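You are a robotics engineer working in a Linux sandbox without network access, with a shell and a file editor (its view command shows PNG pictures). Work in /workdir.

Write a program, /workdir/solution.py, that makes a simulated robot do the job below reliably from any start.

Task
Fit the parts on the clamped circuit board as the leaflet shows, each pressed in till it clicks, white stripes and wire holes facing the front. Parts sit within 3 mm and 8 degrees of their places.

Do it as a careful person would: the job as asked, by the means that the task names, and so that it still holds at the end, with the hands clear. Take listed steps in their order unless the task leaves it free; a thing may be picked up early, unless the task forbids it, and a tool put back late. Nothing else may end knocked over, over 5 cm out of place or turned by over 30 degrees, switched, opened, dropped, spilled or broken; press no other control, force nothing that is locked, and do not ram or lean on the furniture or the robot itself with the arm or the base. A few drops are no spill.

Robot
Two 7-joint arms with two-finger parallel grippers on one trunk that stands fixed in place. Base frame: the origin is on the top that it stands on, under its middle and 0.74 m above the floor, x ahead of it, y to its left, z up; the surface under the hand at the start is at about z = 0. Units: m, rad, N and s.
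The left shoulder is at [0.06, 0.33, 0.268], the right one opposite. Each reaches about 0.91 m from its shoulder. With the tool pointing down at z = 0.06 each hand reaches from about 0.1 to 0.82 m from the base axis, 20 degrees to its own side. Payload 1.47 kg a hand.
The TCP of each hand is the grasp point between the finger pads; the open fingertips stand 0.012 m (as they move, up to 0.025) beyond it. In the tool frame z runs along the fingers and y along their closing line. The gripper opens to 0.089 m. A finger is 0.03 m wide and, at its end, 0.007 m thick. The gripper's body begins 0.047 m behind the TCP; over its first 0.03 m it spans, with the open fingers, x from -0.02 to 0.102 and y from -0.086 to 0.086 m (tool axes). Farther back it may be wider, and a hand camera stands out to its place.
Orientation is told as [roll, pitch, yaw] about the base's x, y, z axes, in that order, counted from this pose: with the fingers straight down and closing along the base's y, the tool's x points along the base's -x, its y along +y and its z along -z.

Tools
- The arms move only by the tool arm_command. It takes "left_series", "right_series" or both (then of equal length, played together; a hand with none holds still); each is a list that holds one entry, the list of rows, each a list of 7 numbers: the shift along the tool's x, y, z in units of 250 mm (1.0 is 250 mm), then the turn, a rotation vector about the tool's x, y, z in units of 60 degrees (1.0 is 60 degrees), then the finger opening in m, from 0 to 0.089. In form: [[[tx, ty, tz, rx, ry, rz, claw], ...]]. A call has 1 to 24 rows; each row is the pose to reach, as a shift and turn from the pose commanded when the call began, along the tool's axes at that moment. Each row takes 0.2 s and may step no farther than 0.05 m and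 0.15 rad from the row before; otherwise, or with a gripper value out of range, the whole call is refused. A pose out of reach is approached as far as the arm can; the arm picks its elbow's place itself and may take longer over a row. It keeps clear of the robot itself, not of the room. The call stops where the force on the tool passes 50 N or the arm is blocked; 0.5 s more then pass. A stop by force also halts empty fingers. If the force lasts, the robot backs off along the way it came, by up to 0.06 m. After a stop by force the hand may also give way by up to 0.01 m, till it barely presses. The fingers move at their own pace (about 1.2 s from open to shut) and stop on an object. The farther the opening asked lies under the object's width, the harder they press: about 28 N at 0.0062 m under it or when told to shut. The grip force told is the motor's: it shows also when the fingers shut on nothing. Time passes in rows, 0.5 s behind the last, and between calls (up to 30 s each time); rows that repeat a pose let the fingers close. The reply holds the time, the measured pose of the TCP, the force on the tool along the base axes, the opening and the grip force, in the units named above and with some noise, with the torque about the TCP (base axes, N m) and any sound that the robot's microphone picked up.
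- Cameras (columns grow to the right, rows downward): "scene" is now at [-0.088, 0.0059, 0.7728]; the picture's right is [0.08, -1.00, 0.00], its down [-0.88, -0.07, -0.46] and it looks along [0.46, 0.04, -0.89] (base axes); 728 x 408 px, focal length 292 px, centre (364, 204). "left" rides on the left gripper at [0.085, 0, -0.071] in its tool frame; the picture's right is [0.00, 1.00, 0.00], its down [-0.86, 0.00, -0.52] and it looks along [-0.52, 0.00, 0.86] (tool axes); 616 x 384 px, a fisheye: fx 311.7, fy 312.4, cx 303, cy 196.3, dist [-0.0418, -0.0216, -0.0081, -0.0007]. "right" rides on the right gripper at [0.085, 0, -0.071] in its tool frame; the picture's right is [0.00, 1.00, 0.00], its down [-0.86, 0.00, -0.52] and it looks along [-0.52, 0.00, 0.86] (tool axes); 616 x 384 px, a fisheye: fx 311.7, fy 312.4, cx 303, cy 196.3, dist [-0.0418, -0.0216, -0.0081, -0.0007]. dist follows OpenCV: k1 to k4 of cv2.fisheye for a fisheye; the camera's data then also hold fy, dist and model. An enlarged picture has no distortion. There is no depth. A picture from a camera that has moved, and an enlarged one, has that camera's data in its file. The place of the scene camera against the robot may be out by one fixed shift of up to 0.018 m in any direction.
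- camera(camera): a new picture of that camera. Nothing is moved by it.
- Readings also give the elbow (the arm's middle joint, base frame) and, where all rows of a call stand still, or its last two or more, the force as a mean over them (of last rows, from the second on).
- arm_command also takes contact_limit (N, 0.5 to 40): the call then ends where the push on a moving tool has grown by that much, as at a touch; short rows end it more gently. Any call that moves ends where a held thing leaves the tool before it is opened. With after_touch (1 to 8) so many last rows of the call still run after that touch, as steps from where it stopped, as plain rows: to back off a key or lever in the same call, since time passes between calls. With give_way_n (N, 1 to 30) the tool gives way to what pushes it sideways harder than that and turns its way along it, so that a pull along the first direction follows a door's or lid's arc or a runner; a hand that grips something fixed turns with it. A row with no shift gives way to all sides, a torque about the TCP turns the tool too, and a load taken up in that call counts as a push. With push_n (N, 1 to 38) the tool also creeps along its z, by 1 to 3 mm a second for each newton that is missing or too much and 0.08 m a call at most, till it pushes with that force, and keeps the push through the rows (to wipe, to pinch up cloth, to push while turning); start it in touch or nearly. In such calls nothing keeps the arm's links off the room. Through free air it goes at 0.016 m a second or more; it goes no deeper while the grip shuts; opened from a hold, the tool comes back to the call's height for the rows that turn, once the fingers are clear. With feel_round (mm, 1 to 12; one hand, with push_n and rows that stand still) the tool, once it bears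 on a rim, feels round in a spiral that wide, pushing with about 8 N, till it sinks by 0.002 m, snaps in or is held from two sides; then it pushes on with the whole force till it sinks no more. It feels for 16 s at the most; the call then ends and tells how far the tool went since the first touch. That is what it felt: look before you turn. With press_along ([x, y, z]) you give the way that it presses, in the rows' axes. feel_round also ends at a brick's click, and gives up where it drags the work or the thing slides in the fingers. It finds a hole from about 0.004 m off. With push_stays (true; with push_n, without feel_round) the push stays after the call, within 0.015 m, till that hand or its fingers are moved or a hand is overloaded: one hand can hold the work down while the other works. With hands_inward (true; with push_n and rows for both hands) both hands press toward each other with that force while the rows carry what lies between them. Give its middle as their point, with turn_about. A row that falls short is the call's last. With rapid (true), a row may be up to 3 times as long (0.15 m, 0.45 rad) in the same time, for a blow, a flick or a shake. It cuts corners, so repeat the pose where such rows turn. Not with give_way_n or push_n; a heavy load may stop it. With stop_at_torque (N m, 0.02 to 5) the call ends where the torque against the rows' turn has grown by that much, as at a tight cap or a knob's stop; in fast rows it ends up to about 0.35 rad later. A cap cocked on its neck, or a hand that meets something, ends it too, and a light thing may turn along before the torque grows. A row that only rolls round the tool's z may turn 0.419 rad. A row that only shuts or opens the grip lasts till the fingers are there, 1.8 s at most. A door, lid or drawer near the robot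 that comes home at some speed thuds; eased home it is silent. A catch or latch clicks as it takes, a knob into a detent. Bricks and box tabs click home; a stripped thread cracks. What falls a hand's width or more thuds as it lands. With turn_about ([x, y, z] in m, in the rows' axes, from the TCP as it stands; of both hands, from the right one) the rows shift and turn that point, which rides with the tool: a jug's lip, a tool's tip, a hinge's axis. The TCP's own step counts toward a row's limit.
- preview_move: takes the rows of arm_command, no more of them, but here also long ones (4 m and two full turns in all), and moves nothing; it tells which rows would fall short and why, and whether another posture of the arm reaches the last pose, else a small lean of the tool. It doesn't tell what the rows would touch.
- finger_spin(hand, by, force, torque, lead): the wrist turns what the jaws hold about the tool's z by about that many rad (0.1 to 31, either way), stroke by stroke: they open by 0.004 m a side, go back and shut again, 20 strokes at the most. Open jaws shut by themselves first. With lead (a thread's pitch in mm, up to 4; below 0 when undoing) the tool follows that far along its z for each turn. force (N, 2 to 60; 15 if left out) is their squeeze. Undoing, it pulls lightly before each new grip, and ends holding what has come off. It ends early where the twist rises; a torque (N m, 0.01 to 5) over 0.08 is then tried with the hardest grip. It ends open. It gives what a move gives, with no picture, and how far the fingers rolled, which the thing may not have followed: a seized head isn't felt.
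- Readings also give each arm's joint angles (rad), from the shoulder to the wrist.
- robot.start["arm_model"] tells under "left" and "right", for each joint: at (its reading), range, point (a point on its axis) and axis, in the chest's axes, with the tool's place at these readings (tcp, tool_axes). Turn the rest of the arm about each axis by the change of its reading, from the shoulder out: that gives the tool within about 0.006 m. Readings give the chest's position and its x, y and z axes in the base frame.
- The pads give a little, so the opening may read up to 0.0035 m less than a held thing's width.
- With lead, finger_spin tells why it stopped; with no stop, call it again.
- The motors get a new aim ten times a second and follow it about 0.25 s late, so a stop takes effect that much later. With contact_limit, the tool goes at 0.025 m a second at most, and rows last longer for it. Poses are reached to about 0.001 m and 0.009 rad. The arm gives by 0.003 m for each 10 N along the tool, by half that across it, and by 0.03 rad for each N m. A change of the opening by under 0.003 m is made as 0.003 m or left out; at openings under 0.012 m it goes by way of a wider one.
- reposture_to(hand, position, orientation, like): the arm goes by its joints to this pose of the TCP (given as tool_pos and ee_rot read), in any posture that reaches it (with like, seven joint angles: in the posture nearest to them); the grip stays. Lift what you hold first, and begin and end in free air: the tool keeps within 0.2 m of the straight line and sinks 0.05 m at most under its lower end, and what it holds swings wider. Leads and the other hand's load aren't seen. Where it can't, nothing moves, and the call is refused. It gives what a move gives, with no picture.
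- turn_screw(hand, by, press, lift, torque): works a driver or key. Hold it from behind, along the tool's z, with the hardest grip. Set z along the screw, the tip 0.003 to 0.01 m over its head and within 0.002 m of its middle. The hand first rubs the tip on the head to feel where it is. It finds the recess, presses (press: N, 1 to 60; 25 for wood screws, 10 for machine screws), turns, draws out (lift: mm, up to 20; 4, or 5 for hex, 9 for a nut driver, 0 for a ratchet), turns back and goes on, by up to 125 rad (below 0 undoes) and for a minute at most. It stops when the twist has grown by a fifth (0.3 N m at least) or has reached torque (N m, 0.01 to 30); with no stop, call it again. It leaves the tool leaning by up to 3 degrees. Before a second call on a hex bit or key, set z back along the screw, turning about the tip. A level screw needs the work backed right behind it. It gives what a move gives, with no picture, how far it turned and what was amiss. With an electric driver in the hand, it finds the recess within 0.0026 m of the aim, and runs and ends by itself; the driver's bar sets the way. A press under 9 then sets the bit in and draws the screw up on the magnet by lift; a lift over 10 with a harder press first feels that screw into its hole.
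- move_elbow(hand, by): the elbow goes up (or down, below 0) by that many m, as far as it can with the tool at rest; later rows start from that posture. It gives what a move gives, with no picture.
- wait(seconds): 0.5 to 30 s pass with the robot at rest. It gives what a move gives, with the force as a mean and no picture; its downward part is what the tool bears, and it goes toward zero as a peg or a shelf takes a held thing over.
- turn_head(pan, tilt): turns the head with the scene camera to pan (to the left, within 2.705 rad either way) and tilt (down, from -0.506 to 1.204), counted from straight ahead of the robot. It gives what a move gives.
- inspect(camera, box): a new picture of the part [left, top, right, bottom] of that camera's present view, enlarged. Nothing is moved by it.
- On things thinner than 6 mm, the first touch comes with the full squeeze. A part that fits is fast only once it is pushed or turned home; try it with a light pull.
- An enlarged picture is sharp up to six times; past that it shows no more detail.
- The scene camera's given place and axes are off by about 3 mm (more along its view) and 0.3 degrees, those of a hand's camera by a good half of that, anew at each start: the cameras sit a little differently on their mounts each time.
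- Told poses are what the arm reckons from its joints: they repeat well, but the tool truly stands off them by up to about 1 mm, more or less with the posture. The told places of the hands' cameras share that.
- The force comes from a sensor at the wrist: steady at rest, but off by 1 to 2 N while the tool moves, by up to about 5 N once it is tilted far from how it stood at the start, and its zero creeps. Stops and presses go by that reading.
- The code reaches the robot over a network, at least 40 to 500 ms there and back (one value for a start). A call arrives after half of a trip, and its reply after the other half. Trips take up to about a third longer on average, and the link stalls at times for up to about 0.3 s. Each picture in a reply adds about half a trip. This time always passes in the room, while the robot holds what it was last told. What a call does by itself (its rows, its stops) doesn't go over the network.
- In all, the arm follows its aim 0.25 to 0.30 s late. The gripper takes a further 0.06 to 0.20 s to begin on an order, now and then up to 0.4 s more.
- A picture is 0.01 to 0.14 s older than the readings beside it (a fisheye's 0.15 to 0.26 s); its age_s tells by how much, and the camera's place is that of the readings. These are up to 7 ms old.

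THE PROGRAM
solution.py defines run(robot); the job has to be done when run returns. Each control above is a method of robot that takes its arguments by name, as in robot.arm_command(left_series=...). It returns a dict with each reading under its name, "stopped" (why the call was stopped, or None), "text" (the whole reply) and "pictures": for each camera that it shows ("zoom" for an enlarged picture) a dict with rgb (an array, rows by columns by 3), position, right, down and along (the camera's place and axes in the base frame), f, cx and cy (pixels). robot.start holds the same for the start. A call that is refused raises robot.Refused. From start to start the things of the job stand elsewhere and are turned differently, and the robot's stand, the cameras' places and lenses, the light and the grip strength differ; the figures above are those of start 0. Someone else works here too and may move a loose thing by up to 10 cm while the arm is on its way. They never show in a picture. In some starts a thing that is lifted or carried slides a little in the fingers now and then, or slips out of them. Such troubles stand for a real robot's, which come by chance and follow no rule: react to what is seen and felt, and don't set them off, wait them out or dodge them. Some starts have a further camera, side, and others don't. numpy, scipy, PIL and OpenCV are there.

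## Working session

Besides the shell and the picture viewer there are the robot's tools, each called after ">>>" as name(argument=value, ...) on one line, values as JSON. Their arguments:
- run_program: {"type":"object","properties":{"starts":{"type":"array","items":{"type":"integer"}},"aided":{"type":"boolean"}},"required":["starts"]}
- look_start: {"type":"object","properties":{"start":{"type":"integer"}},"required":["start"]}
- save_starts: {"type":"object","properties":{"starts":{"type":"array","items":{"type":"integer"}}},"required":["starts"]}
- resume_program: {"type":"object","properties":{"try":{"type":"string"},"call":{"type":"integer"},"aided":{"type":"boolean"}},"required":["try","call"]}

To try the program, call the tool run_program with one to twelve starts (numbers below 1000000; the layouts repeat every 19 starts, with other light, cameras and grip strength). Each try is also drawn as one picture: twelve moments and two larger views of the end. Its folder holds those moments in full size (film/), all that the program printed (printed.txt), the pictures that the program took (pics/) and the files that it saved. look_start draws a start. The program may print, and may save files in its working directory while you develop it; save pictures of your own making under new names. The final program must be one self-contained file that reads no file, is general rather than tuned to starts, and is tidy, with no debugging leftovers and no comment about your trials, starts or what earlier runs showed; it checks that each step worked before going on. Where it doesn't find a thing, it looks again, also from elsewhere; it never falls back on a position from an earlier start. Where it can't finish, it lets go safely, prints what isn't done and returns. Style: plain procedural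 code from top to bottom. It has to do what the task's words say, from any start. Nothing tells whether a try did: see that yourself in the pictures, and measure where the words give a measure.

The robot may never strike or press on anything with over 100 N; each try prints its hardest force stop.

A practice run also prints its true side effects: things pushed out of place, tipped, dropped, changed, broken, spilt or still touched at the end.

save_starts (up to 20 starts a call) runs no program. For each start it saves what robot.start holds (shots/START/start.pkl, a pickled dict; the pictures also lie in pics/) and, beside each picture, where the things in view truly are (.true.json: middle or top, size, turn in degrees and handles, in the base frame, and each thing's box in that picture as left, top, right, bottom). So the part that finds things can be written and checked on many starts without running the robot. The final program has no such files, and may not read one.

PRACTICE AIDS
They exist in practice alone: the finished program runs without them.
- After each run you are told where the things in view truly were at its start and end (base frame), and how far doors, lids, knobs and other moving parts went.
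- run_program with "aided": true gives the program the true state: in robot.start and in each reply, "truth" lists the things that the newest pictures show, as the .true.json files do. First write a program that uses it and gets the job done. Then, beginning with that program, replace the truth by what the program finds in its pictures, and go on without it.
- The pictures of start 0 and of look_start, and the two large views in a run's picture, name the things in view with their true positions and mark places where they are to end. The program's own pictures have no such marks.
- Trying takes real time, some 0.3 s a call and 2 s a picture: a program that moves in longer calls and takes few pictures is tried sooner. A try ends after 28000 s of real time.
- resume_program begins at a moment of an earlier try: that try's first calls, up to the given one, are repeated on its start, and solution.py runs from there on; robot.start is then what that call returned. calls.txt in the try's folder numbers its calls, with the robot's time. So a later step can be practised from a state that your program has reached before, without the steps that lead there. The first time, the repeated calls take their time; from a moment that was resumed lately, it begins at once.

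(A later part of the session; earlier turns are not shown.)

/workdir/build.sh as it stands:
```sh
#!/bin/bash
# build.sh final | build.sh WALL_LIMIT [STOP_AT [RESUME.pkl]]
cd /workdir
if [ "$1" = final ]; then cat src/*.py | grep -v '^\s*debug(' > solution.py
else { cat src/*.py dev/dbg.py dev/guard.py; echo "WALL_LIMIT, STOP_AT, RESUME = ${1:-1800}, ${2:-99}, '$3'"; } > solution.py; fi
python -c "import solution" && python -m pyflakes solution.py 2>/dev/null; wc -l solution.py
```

>>> run_program(starts=[11,30,49,68,87], aided=true)

```text
start 11: the program ran to its end; ended at 120 s after 69 calls; force stops 1, the hardest at 50 N; side effects: none; picture: runs/037_start11/film.png
truly, at the start (base frame, m): mains terminal middle [0.134, 0.18, 0.007], turned -98.0 degrees; film capacitor middle [0.279, -0.37, 0.02], turned -43.0 degrees; ring choke middle [0.39, 0.0, 0.015], turned -4.0 degrees; dimming module middle [0.235, -0.078, 0.008], turned -35.0 degrees; bulk capacitor middle [0.461, 0.033, 0.011], turned -28.0 degrees; bulk capacitor middle [0.18, 0.075, 0.011], turned 138.0 degrees; power transformer middle [0.446, -0.588, 0.017], turned 72.0 degrees; transistor cooler middle [0.346, 0.013, 0.011], turned -73.0 degrees; output capacitor middle [0.399, -0.291, 0.016], turned 174.0 degrees; output capacitor middle [0.248, -0.31, 0.008], turned -118.0 degrees; output terminal middle [0.244, -0.187, 0.007], turned 24.0 degrees; leaflet middle [0.627, -0.091, 0.133], turned -87.0 degrees; left kitting block middle [0.37, 0.13, 0.006], turned -90.0 degrees; right kitting block middle [0.382, -0.444, 0.006], turned -88.0 degrees
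truly, at the end (base frame, m): mains terminal middle [0.134, 0.18, 0.007], turned -98.0 degrees; film capacitor middle [0.278, -0.37, 0.02], turned -43.0 degrees; ring choke middle [0.39, 0.0, 0.015], turned -4.0 degrees; dimming module middle [0.235, -0.078, 0.008], turned -35.0 degrees; bulk capacitor middle [0.461, 0.033, 0.011], turned -28.0 degrees; bulk capacitor middle [0.18, 0.075, 0.011], turned 138.0 degrees; power transformer middle [0.446, -0.588, 0.017], turned 72.0 degrees; transistor cooler middle [0.346, 0.013, 0.011], turned -73.0 degrees; output capacitor middle [0.399, -0.291, 0.016], turned 174.0 degrees; output capacitor middle [0.248, -0.31, 0.008], turned -118.0 degrees; output terminal middle [0.244, -0.187, 0.007], turned 24.0 degrees; right kitting block middle [0.382, -0.445, 0.006], turned -88.0 degrees
mode 0 anyhow right [-0.28   0.26  -0.924] pin in block [[-107.508   83.014    3.091]
 [ -94.779   70.288    3.098]] inward [ 0.707 -0.707  0.   ]
held True [-2.3  7.1 14.8]
  2 [ 2.3 -1.  -7.3] [-0.03 -0.04  0.  ] lag [ 0.2 -0.2 -2.9] w 11.9 o [-4. 10. 21.]  
  4 [ 2.7 -1.9 -9.1] [-0.08 -0.04 -0.01] lag [-0.2 -0.4 -3.3] w 11.9 o [-4. 10. 21.]  
  6 [ 3.  -1.8 -9.9] [-0.1  -0.01  0.01] lag [ 0.2 -0.7 -3.6] w 11.9 o [-4. 10. 21.]  
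  8 [  4.3  -3.5 -10.9] [-0.14 -0.05 -0.01] lag [ 0.2 -0.4 -3.6] w 11.9 o [-4. 10. 22.]  
  10 [  4.7  -3.5 -11. ] [-0.22 -0.06 -0.01] lag [ 0.5 -0.4 -3.8] w 11.9 o [-4. 11. 23.]  
  12 [  4.3  -4.  -11.4] [-0.22 -0.06 -0.02] lag [ 0.6 -0.7 -3.5] w 11.9 o [-4. 11. 24.]  
  14 [  4.9  -3.6 -11.2] [-0.22  0.01  0.  ] lag [ 0.7 -0.8 -3.6] w 11.9 o [-4. 10. 23.]  
  16 [  5.1  -3.6 -11.3] [-0.24 -0.04  0.  ] lag [ 0.7 -0.9 -4.1] w 11.9 o [-4. 11. 24.]  
  18 [  5.4  -3.5 -11.4] [-0.26  0.01  0.02] lag [ 0.9 -0.6 -4.2] w 11.9 o [-3. 10. 23.]  
  20 [  7.3  -2.6 -12.3] [-0.29 -0.05  0.01] lag [ 1.2 -0.6 -3.3] w 11.9 o [-3. 10. 24.]  
  up [  8.3  -3.6 -12.9] [-0.27 -0.07 -0.01] lag [ 1.8 -0.8 -3.7] w 11.9 o [-3. 10. 25.]  
  up [  8.8  -5.5 -13.5] [-0.37 -0.08 -0.01] lag [ 2.3 -1.5 -3.8] w 11.9 o [-2.  8. 24.]

start 30: the program ran to its end; ended at 117 s after 62 calls; force stops 1, the hardest at 108 N; side effects: none; picture: runs/037_start30/film.png
truly, at the start (base frame, m): mains terminal middle [0.134, 0.18, 0.007], turned -98.0 degrees; film capacitor middle [0.279, -0.37, 0.02], turned -43.0 degrees; ring choke middle [0.39, 0.0, 0.015], turned -4.0 degrees; dimming module middle [0.235, -0.078, 0.008], turned -35.0 degrees; bulk capacitor middle [0.461, 0.033, 0.011], turned -28.0 degrees; bulk capacitor middle [0.18, 0.075, 0.011], turned 138.0 degrees; power transformer middle [0.446, -0.588, 0.017], turned 72.0 degrees; transistor cooler middle [0.346, 0.013, 0.011], turned -73.0 degrees; output capacitor middle [0.399, -0.291, 0.016], turned 174.0 degrees; output capacitor middle [0.248, -0.31, 0.008], turned -118.0 degrees; output terminal middle [0.244, -0.187, 0.007], turned 24.0 degrees; right kitting block middle [0.382, -0.444, 0.006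], turned -88.0 degrees; leaflet middle [0.627, -0.091, 0.133], turned -87.0 degrees; left kitting block middle [0.37, 0.13, 0.006], turned -90.0 degrees
truly, at the end (base frame, m): mains terminal middle [0.134, 0.18, 0.007], turned -98.0 degrees; film capacitor middle [0.282, -0.341, 0.006], turned 20.0 degrees; ring choke middle [0.39, 0.0, 0.015], turned -4.0 degrees; dimming module middle [0.235, -0.078, 0.008], turned -35.0 degrees; bulk capacitor middle [0.461, 0.033, 0.011], turned -28.0 degrees; bulk capacitor middle [0.18, 0.075, 0.011], turned 138.0 degrees; power transformer middle [0.446, -0.588, 0.017], turned 72.0 degrees; transistor cooler middle [0.346, 0.013, 0.011], turned -73.0 degrees; output capacitor middle [0.399, -0.291, 0.016], turned 174.0 degrees; output capacitor middle [0.248, -0.31, 0.008], turned -118.0 degrees; output terminal middle [0.244, -0.187, 0.007], turned 24.0 degrees; right kitting block middle [0.381, -0.447, 0.006], turned -89.0 degrees
mode 1 anyhow right [-0.277  0.251 -0.928] pin in block [[-105.817   82.591    3.278]
 [ -93.15    69.803    3.452]] inward [ 0.704 -0.71   0.01 ]
held True [-2.9  6.8 13.5]
  0.4 [-0.2 -3.  -2.4] [-0.07 -0.04 -0.35] lag [-0.5 -0.4 -0.7] w 12.3 o [-3.  8. 21.]  
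  -0.4 [ 0.7  1.6 -7.5] [ 0.   -0.21  0.22] lag [-0.2  0.6 -0.7] w 12.3 o [-1.  1. 19.]  
  0.4 [-0.4  1.8  3.8] [ 0.02  0.01 -0.42] lag [1.5 0.5 2. ] w 14.3 o [-2.  3. 21.]  
  -0.4 [-0.3  0.2  0.6] [ 0.06 -0.08 -0.07] lag [ 4.6 -3.   6.2] w 0.0 o [0. 0. 1.] stopped in row 2 (right hand): the force 
  up [-0.4 -0.1 -0.8] [ 0.03 -0.03 -0.06] lag [-0.8 -0.2 -1.9] w 0.0 o [-0.  0.  1.]  
  up [-0.2  0.2 -0.8] [ 0.    0.   -0.04] lag [-1.2  0.1 -2.2] w 0.0 o [ 0. -0.  1.]

start 49: the program ran to its end; ended at 112 s after 66 calls; force stops 1, the hardest at 50 N; side effects: none; picture: runs/037_start49/film.png
truly, at the start (base frame, m): mains terminal middle [0.134, 0.18, 0.007], turned -98.0 degrees; film capacitor middle [0.279, -0.37, 0.02], turned -43.0 degrees; ring choke middle [0.39, 0.0, 0.015], turned -4.0 degrees; dimming module middle [0.235, -0.078, 0.008], turned -35.0 degrees; bulk capacitor middle [0.461, 0.033, 0.011], turned -28.0 degrees; bulk capacitor middle [0.18, 0.075, 0.011], turned 138.0 degrees; power transformer middle [0.446, -0.588, 0.017], turned 72.0 degrees; transistor cooler middle [0.346, 0.013, 0.011], turned -73.0 degrees; output capacitor middle [0.399, -0.291, 0.016], turned 174.0 degrees; output capacitor middle [0.248, -0.31, 0.008], turned -118.0 degrees; output terminal middle [0.244, -0.187, 0.007], turned 24.0 degrees; leaflet middle [0.627, -0.091, 0.133], turned -87.0 degrees; left kitting block middle [0.37, 0.13, 0.006], turned -90.0 degrees; right kitting block middle [0.382, -0.444, 0.006], turned -88.0 degrees
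truly, at the end (base frame, m): mains terminal middle [0.134, 0.18, 0.007], turned -98.0 degrees; film capacitor middle [0.289, -0.378, 0.023], turned -43.0 degrees; ring choke middle [0.39, 0.0, 0.015], turned -4.0 degrees; dimming module middle [0.235, -0.078, 0.008], turned -35.0 degrees; bulk capacitor middle [0.461, 0.033, 0.011], turned -28.0 degrees; bulk capacitor middle [0.18, 0.075, 0.011], turned 138.0 degrees; power transformer middle [0.446, -0.588, 0.017], turned 72.0 degrees; transistor cooler middle [0.346, 0.013, 0.011], turned -73.0 degrees; output capacitor middle [0.399, -0.291, 0.016], turned 174.0 degrees; output capacitor middle [0.248, -0.31, 0.008], turned -118.0 degrees; output terminal middle [0.244, -0.187, 0.007], turned 24.0 degrees; right kitting block middle [0.39, -0.45, 0.006], turned -88.0 degrees
mode 2 anyhow right [-0.274  0.255 -0.927] pin in block [[-106.768   82.988    3.258]
 [ -93.985   70.316    3.423]] inward [ 0.71  -0.704  0.009]
held True [-7.2  8.1 15.2]
  0.1 [ 3.  -1.  -8.9] [-0.13 -0.14  0.01] lag [ 0.7 -0.4 -2.2] w 12.0 o [-9. 10. 21.]  
  0.2 [ 3.5 -3.3 -9. ] [-0.17 -0.17  0.01] lag [ 0.7 -0.8 -1.7] w 12.0 o [-9. 10. 22.]  
  0.3 [ 2.  -2.2 -8.9] [-0.13 -0.17  0.  ] lag [ 0.2 -0.6 -1.8] w 12.0 o [-9. 10. 22.]  
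  0.4 [ 2.2 -1.  -9. ] [-0.18 -0.2   0.01] lag [-0.2 -0.5 -1.6] w 12.0 o [-9. 10. 22.]  
  0.5 [ 1.1 -0.1 -3. ] [-0.19 -0.18  0.04] lag [-0.5 -0.  -1.7] w 12.0 o [-7.  8. 21.]  
  0.6 [-11.9   6.1   5.1] [-2.77 -2.41 -0.02] lag [-2.5  1.7  0.7] w 12.0 o [-7.  9. 22.]  
  0.7 [ 1.7 -1.2  1.4] [-0.07 -0.13 -0.03] lag [ 5.5 -2.9  8.4] w 12.0 o [-4.  1.  1.] stopped in row 1 (right hand): the force 
  up [ 2.5 -0.7 -3.4] [-0.12 -0.14 -0.01] lag [-0.2  0.2 -0.7] w 12.0 o [-5.  1.  3.]  
  up [ 3.1 -0.6 -4.5] [-0.19 -0.13  0.03] lag [-0.4 -0.2 -1.3] w 12.0 o [-5.  2.  5.]

start 68: the program ran to its end; ended at 133 s after 63 calls; force stops 1, the hardest at 50 N; side effects: none; picture: runs/037_start68/film.png
truly, at the start (base frame, m): mains terminal middle [0.134, 0.18, 0.007], turned -98.0 degrees; film capacitor middle [0.279, -0.37, 0.02], turned -43.0 degrees; ring choke middle [0.39, 0.0, 0.015], turned -4.0 degrees; dimming module middle [0.235, -0.078, 0.008], turned -35.0 degrees; bulk capacitor middle [0.461, 0.033, 0.011], turned -28.0 degrees; bulk capacitor middle [0.18, 0.075, 0.011], turned 138.0 degrees; power transformer middle [0.446, -0.588, 0.017], turned 72.0 degrees; transistor cooler middle [0.346, 0.013, 0.011], turned -73.0 degrees; output capacitor middle [0.399, -0.292, 0.016], turned 174.0 degrees; output capacitor middle [0.248, -0.31, 0.008], turned -118.0 degrees; output terminal middle [0.244, -0.187, 0.007], turned 23.0 degrees; leaflet middle [0.627, -0.091, 0.133], turned -87.0 degrees; right kitting block middle [0.382, -0.444, 0.006], turned -88.0 degrees; left kitting block middle [0.37, 0.13, 0.006], turned -90.0 degrees; board carton middle [0.71, -0.65, 0.06], turned -86.0 degrees
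truly, at the end (base frame, m): mains terminal middle [0.134, 0.18, 0.007], turned -98.0 degrees; film capacitor middle [0.281, -0.368, 0.019], turned -44.0 degrees; ring choke middle [0.39, 0.0, 0.015], turned -4.0 degrees; dimming module middle [0.235, -0.078, 0.008], turned -35.0 degrees; bulk capacitor middle [0.461, 0.033, 0.011], turned -28.0 degrees; bulk capacitor middle [0.18, 0.075, 0.011], turned 138.0 degrees; power transformer middle [0.446, -0.588, 0.017], turned 72.0 degrees; transistor cooler middle [0.346, 0.013, 0.011], turned -73.0 degrees; output capacitor middle [0.399, -0.292, 0.016], turned 174.0 degrees; output capacitor middle [0.248, -0.31, 0.008], turned -118.0 degrees; output terminal middle [0.244, -0.187, 0.007], turned 23.0 degrees; right kitting block middle [0.383, -0.444, 0.006], turned -89.0 degrees
mode 3 anyhow right [-0.278  0.257 -0.925] pin in block [[-106.229   83.032    2.914]
 [ -93.515   70.291    2.984]] inward [ 0.706 -0.708  0.004]
held True [-2.9  6.6 14.2]
  0.1 [ 0.1 -4.1 -6.3] [ 0.21 -0.32  0.02] lag [-0.3 -1.1 -2.2] w 12.7 o [-5. 10. 21.]  
  0.2 [-2.8 -6.1 -4.3] [ 0.25 -0.36  0.02] lag [-1.1 -1.8 -1.8] w 13.5 o [-5. 10. 20.]  
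  0.3 [-4.4 -3.5 -2.6] [ 0.21 -0.33 -0.03] lag [-0.9 -1.8  0.3] w 14.8 o [-2.  8. 18.]  
  0.4 [-0.7  0.5  1.1] [ 0.24 -0.24  0.02] lag [-2.7 -3.8 -0.1] w 14.8 o [0. 1. 1.] stopped in row 1 (right hand): the force 
  up [ 0.8 -0.1 -1.8] [ 0.16 -0.21  0.03] lag [ 0.3  0.1 -0.8] w 14.8 o [0. 1. 3.]  
  up [ 2.7  0.  -3.5] [ 0.15 -0.26  0.05] lag [ 1.   0.1 -0.4] w 14.3 o [-0.  3.  6.]

start 87: the program ran to its end; ended at 127 s after 69 calls; force stops 1, the hardest at 50 N; side effects: none; picture: runs/037_start87/film.png
truly, at the start (base frame, m): mains terminal middle [0.134, 0.18, 0.007], turned -98.0 degrees; film capacitor middle [0.279, -0.37, 0.02], turned -43.0 degrees; ring choke middle [0.39, 0.0, 0.015], turned -4.0 degrees; dimming module middle [0.235, -0.078, 0.008], turned -35.0 degrees; bulk capacitor middle [0.461, 0.033, 0.011], turned -28.0 degrees; bulk capacitor middle [0.18, 0.075, 0.011], turned 138.0 degrees; power transformer middle [0.446, -0.588, 0.017], turned 72.0 degrees; transistor cooler middle [0.346, 0.013, 0.011], turned -73.0 degrees; output capacitor middle [0.399, -0.292, 0.016], turned 174.0 degrees; output capacitor middle [0.248, -0.31, 0.008], turned -118.0 degrees; output terminal middle [0.244, -0.187, 0.007], turned 23.0 degrees; leaflet middle [0.627, -0.091, 0.133], turned -87.0 degrees; right kitting block middle [0.382, -0.444, 0.006], turned -88.0 degrees; left kitting block middle [0.37, 0.13, 0.006], turned -90.0 degrees; board carton middle [0.71, -0.65, 0.06], turned -86.0 degrees
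truly, at the end (base frame, m): mains terminal middle [0.134, 0.18, 0.007], turned -98.0 degrees; film capacitor middle [0.271, -0.36, 0.021], turned -48.0 degrees; ring choke middle [0.39, 0.0, 0.015], turned -4.0 degrees; dimming module middle [0.235, -0.078, 0.008], turned -35.0 degrees; bulk capacitor middle [0.461, 0.033, 0.011], turned -28.0 degrees; bulk capacitor middle [0.18, 0.075, 0.011], turned 138.0 degrees; power transformer middle [0.446, -0.588, 0.017], turned 72.0 degrees; transistor cooler middle [0.346, 0.013, 0.011], turned -73.0 degrees; output capacitor middle [0.399, -0.292, 0.016], turned 174.0 degrees; output capacitor middle [0.248, -0.31, 0.008], turned -118.0 degrees; output terminal middle [0.244, -0.187, 0.007], turned 23.0 degrees; right kitting block middle [0.368, -0.445, 0.006], turned -93.0 degrees
mode 4 anyhow right [-0.28   0.259 -0.924] pin in block [[-107.55    82.906    3.266]
 [ -94.768   70.232    3.289]] inward [ 0.71  -0.704  0.001]
held True [-4.3  8.2 16.8]
  2 [ 5.9 -2.1 -8.8] [-0.1  -0.17  0.02] lag [ 2.  -1.4 -2.1] w 12.0 o [-5.  9. 21.]  
  4 [ 6.5 -5.6 -8.8] [-0.23 -0.21  0.01] lag [ 3.4 -1.9 -1.7] w 12.0 o [-5.  9. 21.]  
  6 [ 9.7 -5.8 -9.3] [-0.24 -0.26  0.02] lag [ 4.6 -2.8 -1.3] w 12.0 o [-6. 10. 22.]  
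  8 [10.9 -6.4 -9.8] [-0.24 -0.33  0.  ] lag [ 5.7 -3.2 -1. ] w 12.0 o [-6. 10. 22.]  
  10 [ 12.6  -6.4 -10.2] [-0.29 -0.37  0.01] lag [ 7.1 -3.5 -0.3] w 12.0 o [-6. 11. 22.]  
  12 [ 14.   -5.4 -10.1] [-0.3  -0.42  0.01] lag [ 7.6 -3.3 -0.5] w 12.0 o [-6. 11. 22.]  
  14 [ 7.  -1.9 -7.1] [-0.12 -0.23 -0.07] lag [ 3.1 -1.5 -1.5] w 12.0 o [-10.   7.  22.]  
  16 [ 8.2 -3.9 -8.4] [-0.17 -0.25 -0.08] lag [ 4.5 -2.7 -1.4] w 12.0 o [-10.   7.  22.]  
  18 [11.1 -4.7 -9.5] [-0.25 -0.3  -0.05] lag [ 5.5 -3.  -1.4] w 12.0 o [-11.   8.  22.]  
  20 [12.1 -6.7 -9. ] [-0.25 -0.36 -0.08] lag [ 6.7 -3.6 -1.1] w 12.0 o [-10.   7.  22.]  
  up [ 11.8  -6.9 -10.9] [-0.51 -0.28 -0.17] lag [ 6.9 -3.1 -1.4] w 12.0 o [-10.   8.  23.]  
  up [ 14.5  -4.7 -12.4] [-0.42 -0.24 -0.13] lag [ 6.9 -3.2 -1.5] w 12.0 o [-9.  5. 23.]
```

```bash
cd /workdir && for s in 11 30 49 68 87; do echo "## $s"; grep "STOP" runs/037_start$s/trace.txt | cut -c1-330; grep -i "force on the tool passed\|hand on\|against" runs/037_start$s/calls.txt | cut -c1-200 | head -3; done; ls runs/037_start30/film; sed -n '46,58p' runs/037_start30/trace.txt | cut -c1-200
```

```text
## 11
63 w104 t107.6 arm_command r1x[0.0, 0.0, 0.0, 0.0, 0.0, 0.0, 30.0] | r p[286.1, -375.1, 69.0] F[-0.2, -1.3, -0.2] w30.1 g0.0 STOP stopped in row 1 (left hand): the force on the tool passed its limit at 50 N (the readings are from after the 
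## 30
53 w107 t102.5 arm_command r7x[0.4, -1.3, -0.9, 17.1, -0.3, 42.5, 0.0] | r p[290.0, -377.4, 56.8] F[0.4, -0.7, 1.2] w0.0 g23.0 STOP stopped in row 2 (right hand): the force on the tool passed its limit at 108 N (the readings are from after th
## 49
57 w97 t96.6 arm_command r1x[2.9, 0.0, -1.6, 0.0, -5.7, -0.0, 0.0] | r p[306.5, -393.9, 51.8] F[1.5, -1.3, 1.5] w12.0 g28.0 STOP stopped in row 1 (right hand): the force on the tool passed its limit at 50 N (the readings are from after the
## 68
54 w109 t115.6 arm_command r1x[-0.1, -3.4, -0.4, -5.3, -0.0, 2.2, 0.0] | r p[291.4, -368.8, 46.9] F[-0.5, 0.1, 1.5] w14.8 g28.2 STOP stopped in row 1 (right hand): the force on the tool passed its limit at 50 N (the readings are from after the
## 87
63 w116 t115.3 arm_command r1x[0.0, 0.0, 0.0, 0.0, 0.0, 0.0, 30.0] | r p[274.7, -364.0, 53.2] F[-0.3, 0.2, 0.1] w30.0 g0.1 STOP stopped in row 1 (left hand): the force on the tool passed its limit at 50 N (the readings are from after the 
00_0s.png
01_12s.png
02_13s.png
03_25s.png
04_36s.png
05_41s.png
06_71s.png
07_78s.png
08_91s.png
09_102s.png
10_107s.png
11_117s.png
46 w98 t92.7 arm_command l1x[-29.9, 1.4, 22.6, -0.1, -0.1, 0.0, 0.0] | l p[406.9, -368.0, 44.7] F[0.2, 0.1, 0.4] w0.0 g22.0 
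47 w98 t93.9 arm_command l3x[0.0, 0.0, 0.0, 0.0, 0.0, 0.0, 0.0] push_n=22 press_along=[-0.8134155047888597, 0.0, 0.5816830894637857] push_stays=True | l p[407.9, -369.0, 38.3] F[-2.9, 6.8, 13.5] w0.0 
48 w99 t94.7 arm_command r1x[0.8, -0.3, 1.7, -0.0, 0.0, -0.1, 26.0] | r p[284.6, -374.9, 45.5] F[0.5, -0.8, -0.1] w26.0 g0.1 
49 w100 t96.1 arm_command r1x[0.0, 0.0, 0.0, 0.0, 0.0, 0.0, 0.0] | r p[284.7, -374.7, 45.7] F[1.2, -0.1, 0.0] w12.0 g27.9 
50 w102 t97.5 arm_command r4x[-1.1, 0.8, -2.8, -8.5, 0.1, -21.3, 0.0] | r p[283.7, -375.8, 47.8] F[0.5, -3.9, -1.8] w12.3 g27.7 
51 w104 t99.5 arm_command r7x[0.4, -1.3, -0.9, 17.1, -0.3, 42.5, 0.0] | r p[285.2, -373.8, 48.5] F[1.4, 0.7, -6.9] w12.3 g25.9 
52 w106 t101.5 arm_command r7x[0.1, 1.4, -0.8, -17.1, 0.3, -42.5, 0.0] | r p[285.7, -374.9, 51.9] F[0.3, 0.9, 4.4] w14.3 g27.6 
53 w107 t102.5 arm_command r7x[0.4, -1.3, -0.9, 17.1, -0.3, 42.5, 0.0] | r p[290.0, -377.4, 56.8] F[0.4, -0.7, 1.2] w0.0 g23.0 STOP stopped in row 2 (right hand): the force on the tool passed its limi
54 w108 t103.3 arm_command r1x[-2.2, 0.1, -5.6, 0.0, 0.0, 0.0, 0.0] | r p[289.2, -377.6, 60.9] F[0.3, -1.0, -0.2] w0.0 g22.9 
55 w109 t104.1 arm_command r1x[-2.2, 0.1, -5.6, 0.0, 0.0, 0.0, 0.0] | r p[288.8, -377.3, 66.6] F[0.5, -0.7, -0.2] w0.0 g23.0 
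56 w109 t105.5 arm_command r1x[0.0, 0.0, 0.0, 0.0, 0.0, 0.0, 30.0] | r p[288.8, -377.3, 66.6] F[0.4, -0.8, -0.3] w30.0 g0.2 
57 w110 t106.9 arm_command r4x[0.0, 0.0, -45.0, 0.0, 0.0, 0.0, 30.0] | r p[304.3, -383.3, 108.7] F[0.3, -0.7, -0.1] w30.0 g0.1 
58 w111 t109.0 arm_command l3x[0.0, 0.0, -45.0, 0.0, 0.0, 0.0, 0.0] | l p[409.1, -336.0, 60.3] F[0.1, 0.2, 0.4] w0.0 g22.2 
```

View /workdir/runs/037_start11/film.png

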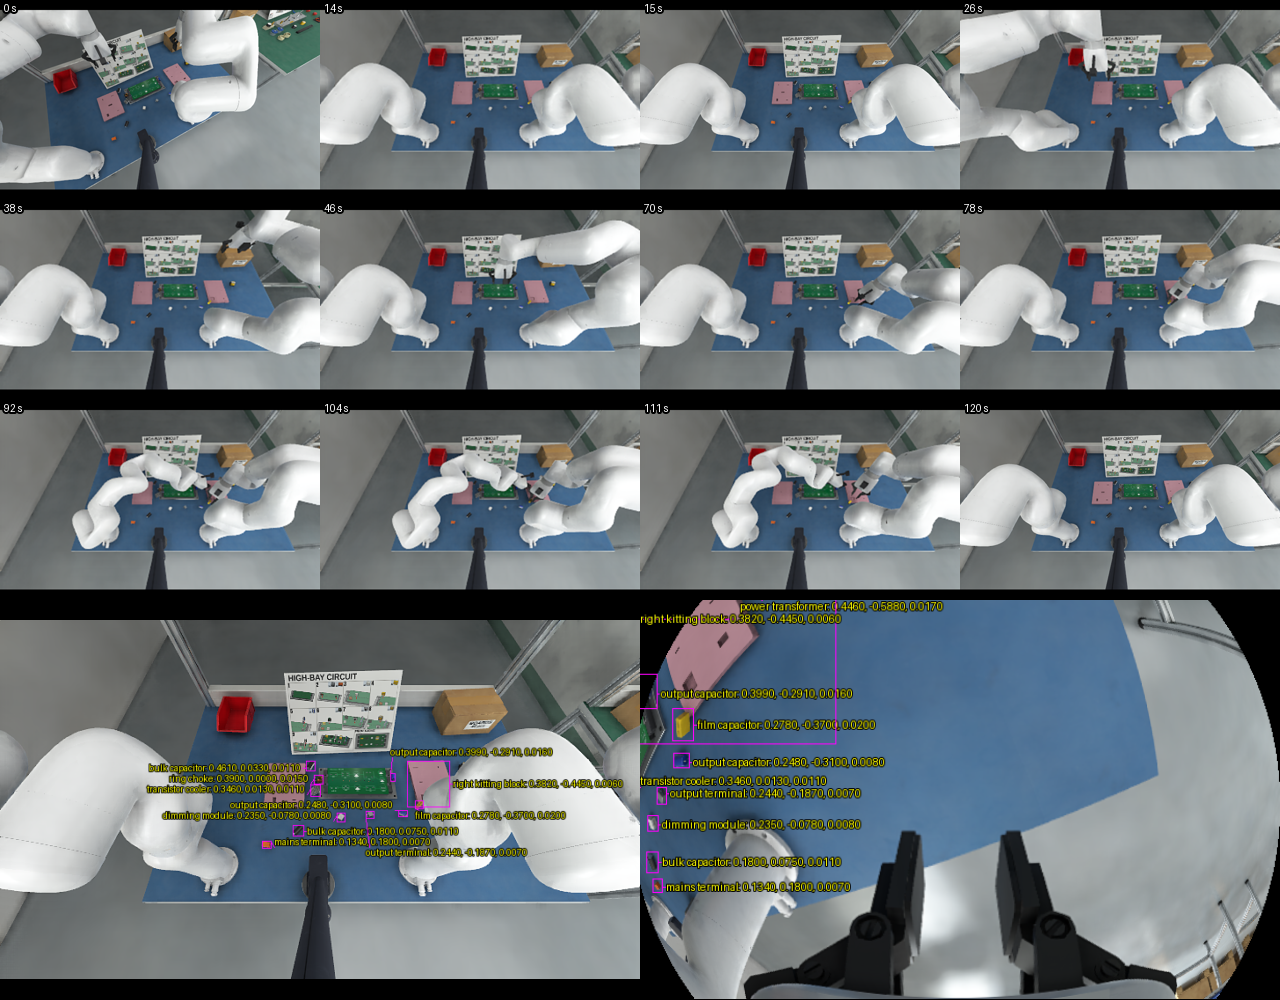

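```bash
cd /workdir && grep -h "passed its limit" runs/0[12]*_start26/trace.txt runs/030_start26/trace.txt | sed 's/.*limit at/at/' | cut -c1-12 | sort | uniq -c; grep -h "rocked" -A1 runs/030_start26/log.txt | cut -c1-150 | head -20; ./build.sh 2400
```

```text
172 rocked [[ 3.7   1.7  -2.1 ]
 [ 0.12  0.08  0.1 ]] {'left': 0.0216, 'right': 0.0} None
--
176 rocked [[ 0.8   2.9  -1.7 ]
 [ 0.14  0.28  0.11]] {'left': 0.022, 'right': 0.0} None
--
180 rocked [[ 6.6  -7.   -6.8 ]
 [-0.21 -0.13  0.11]] {'left': 0.022, 'right': 0.0} None
--
184 rocked [[-0.2  -0.3  -0.2 ]
 [ 0.04 -0.04 -0.01]] {'left': 0.0216, 'right': 0.0} None
2097 solution.py
```

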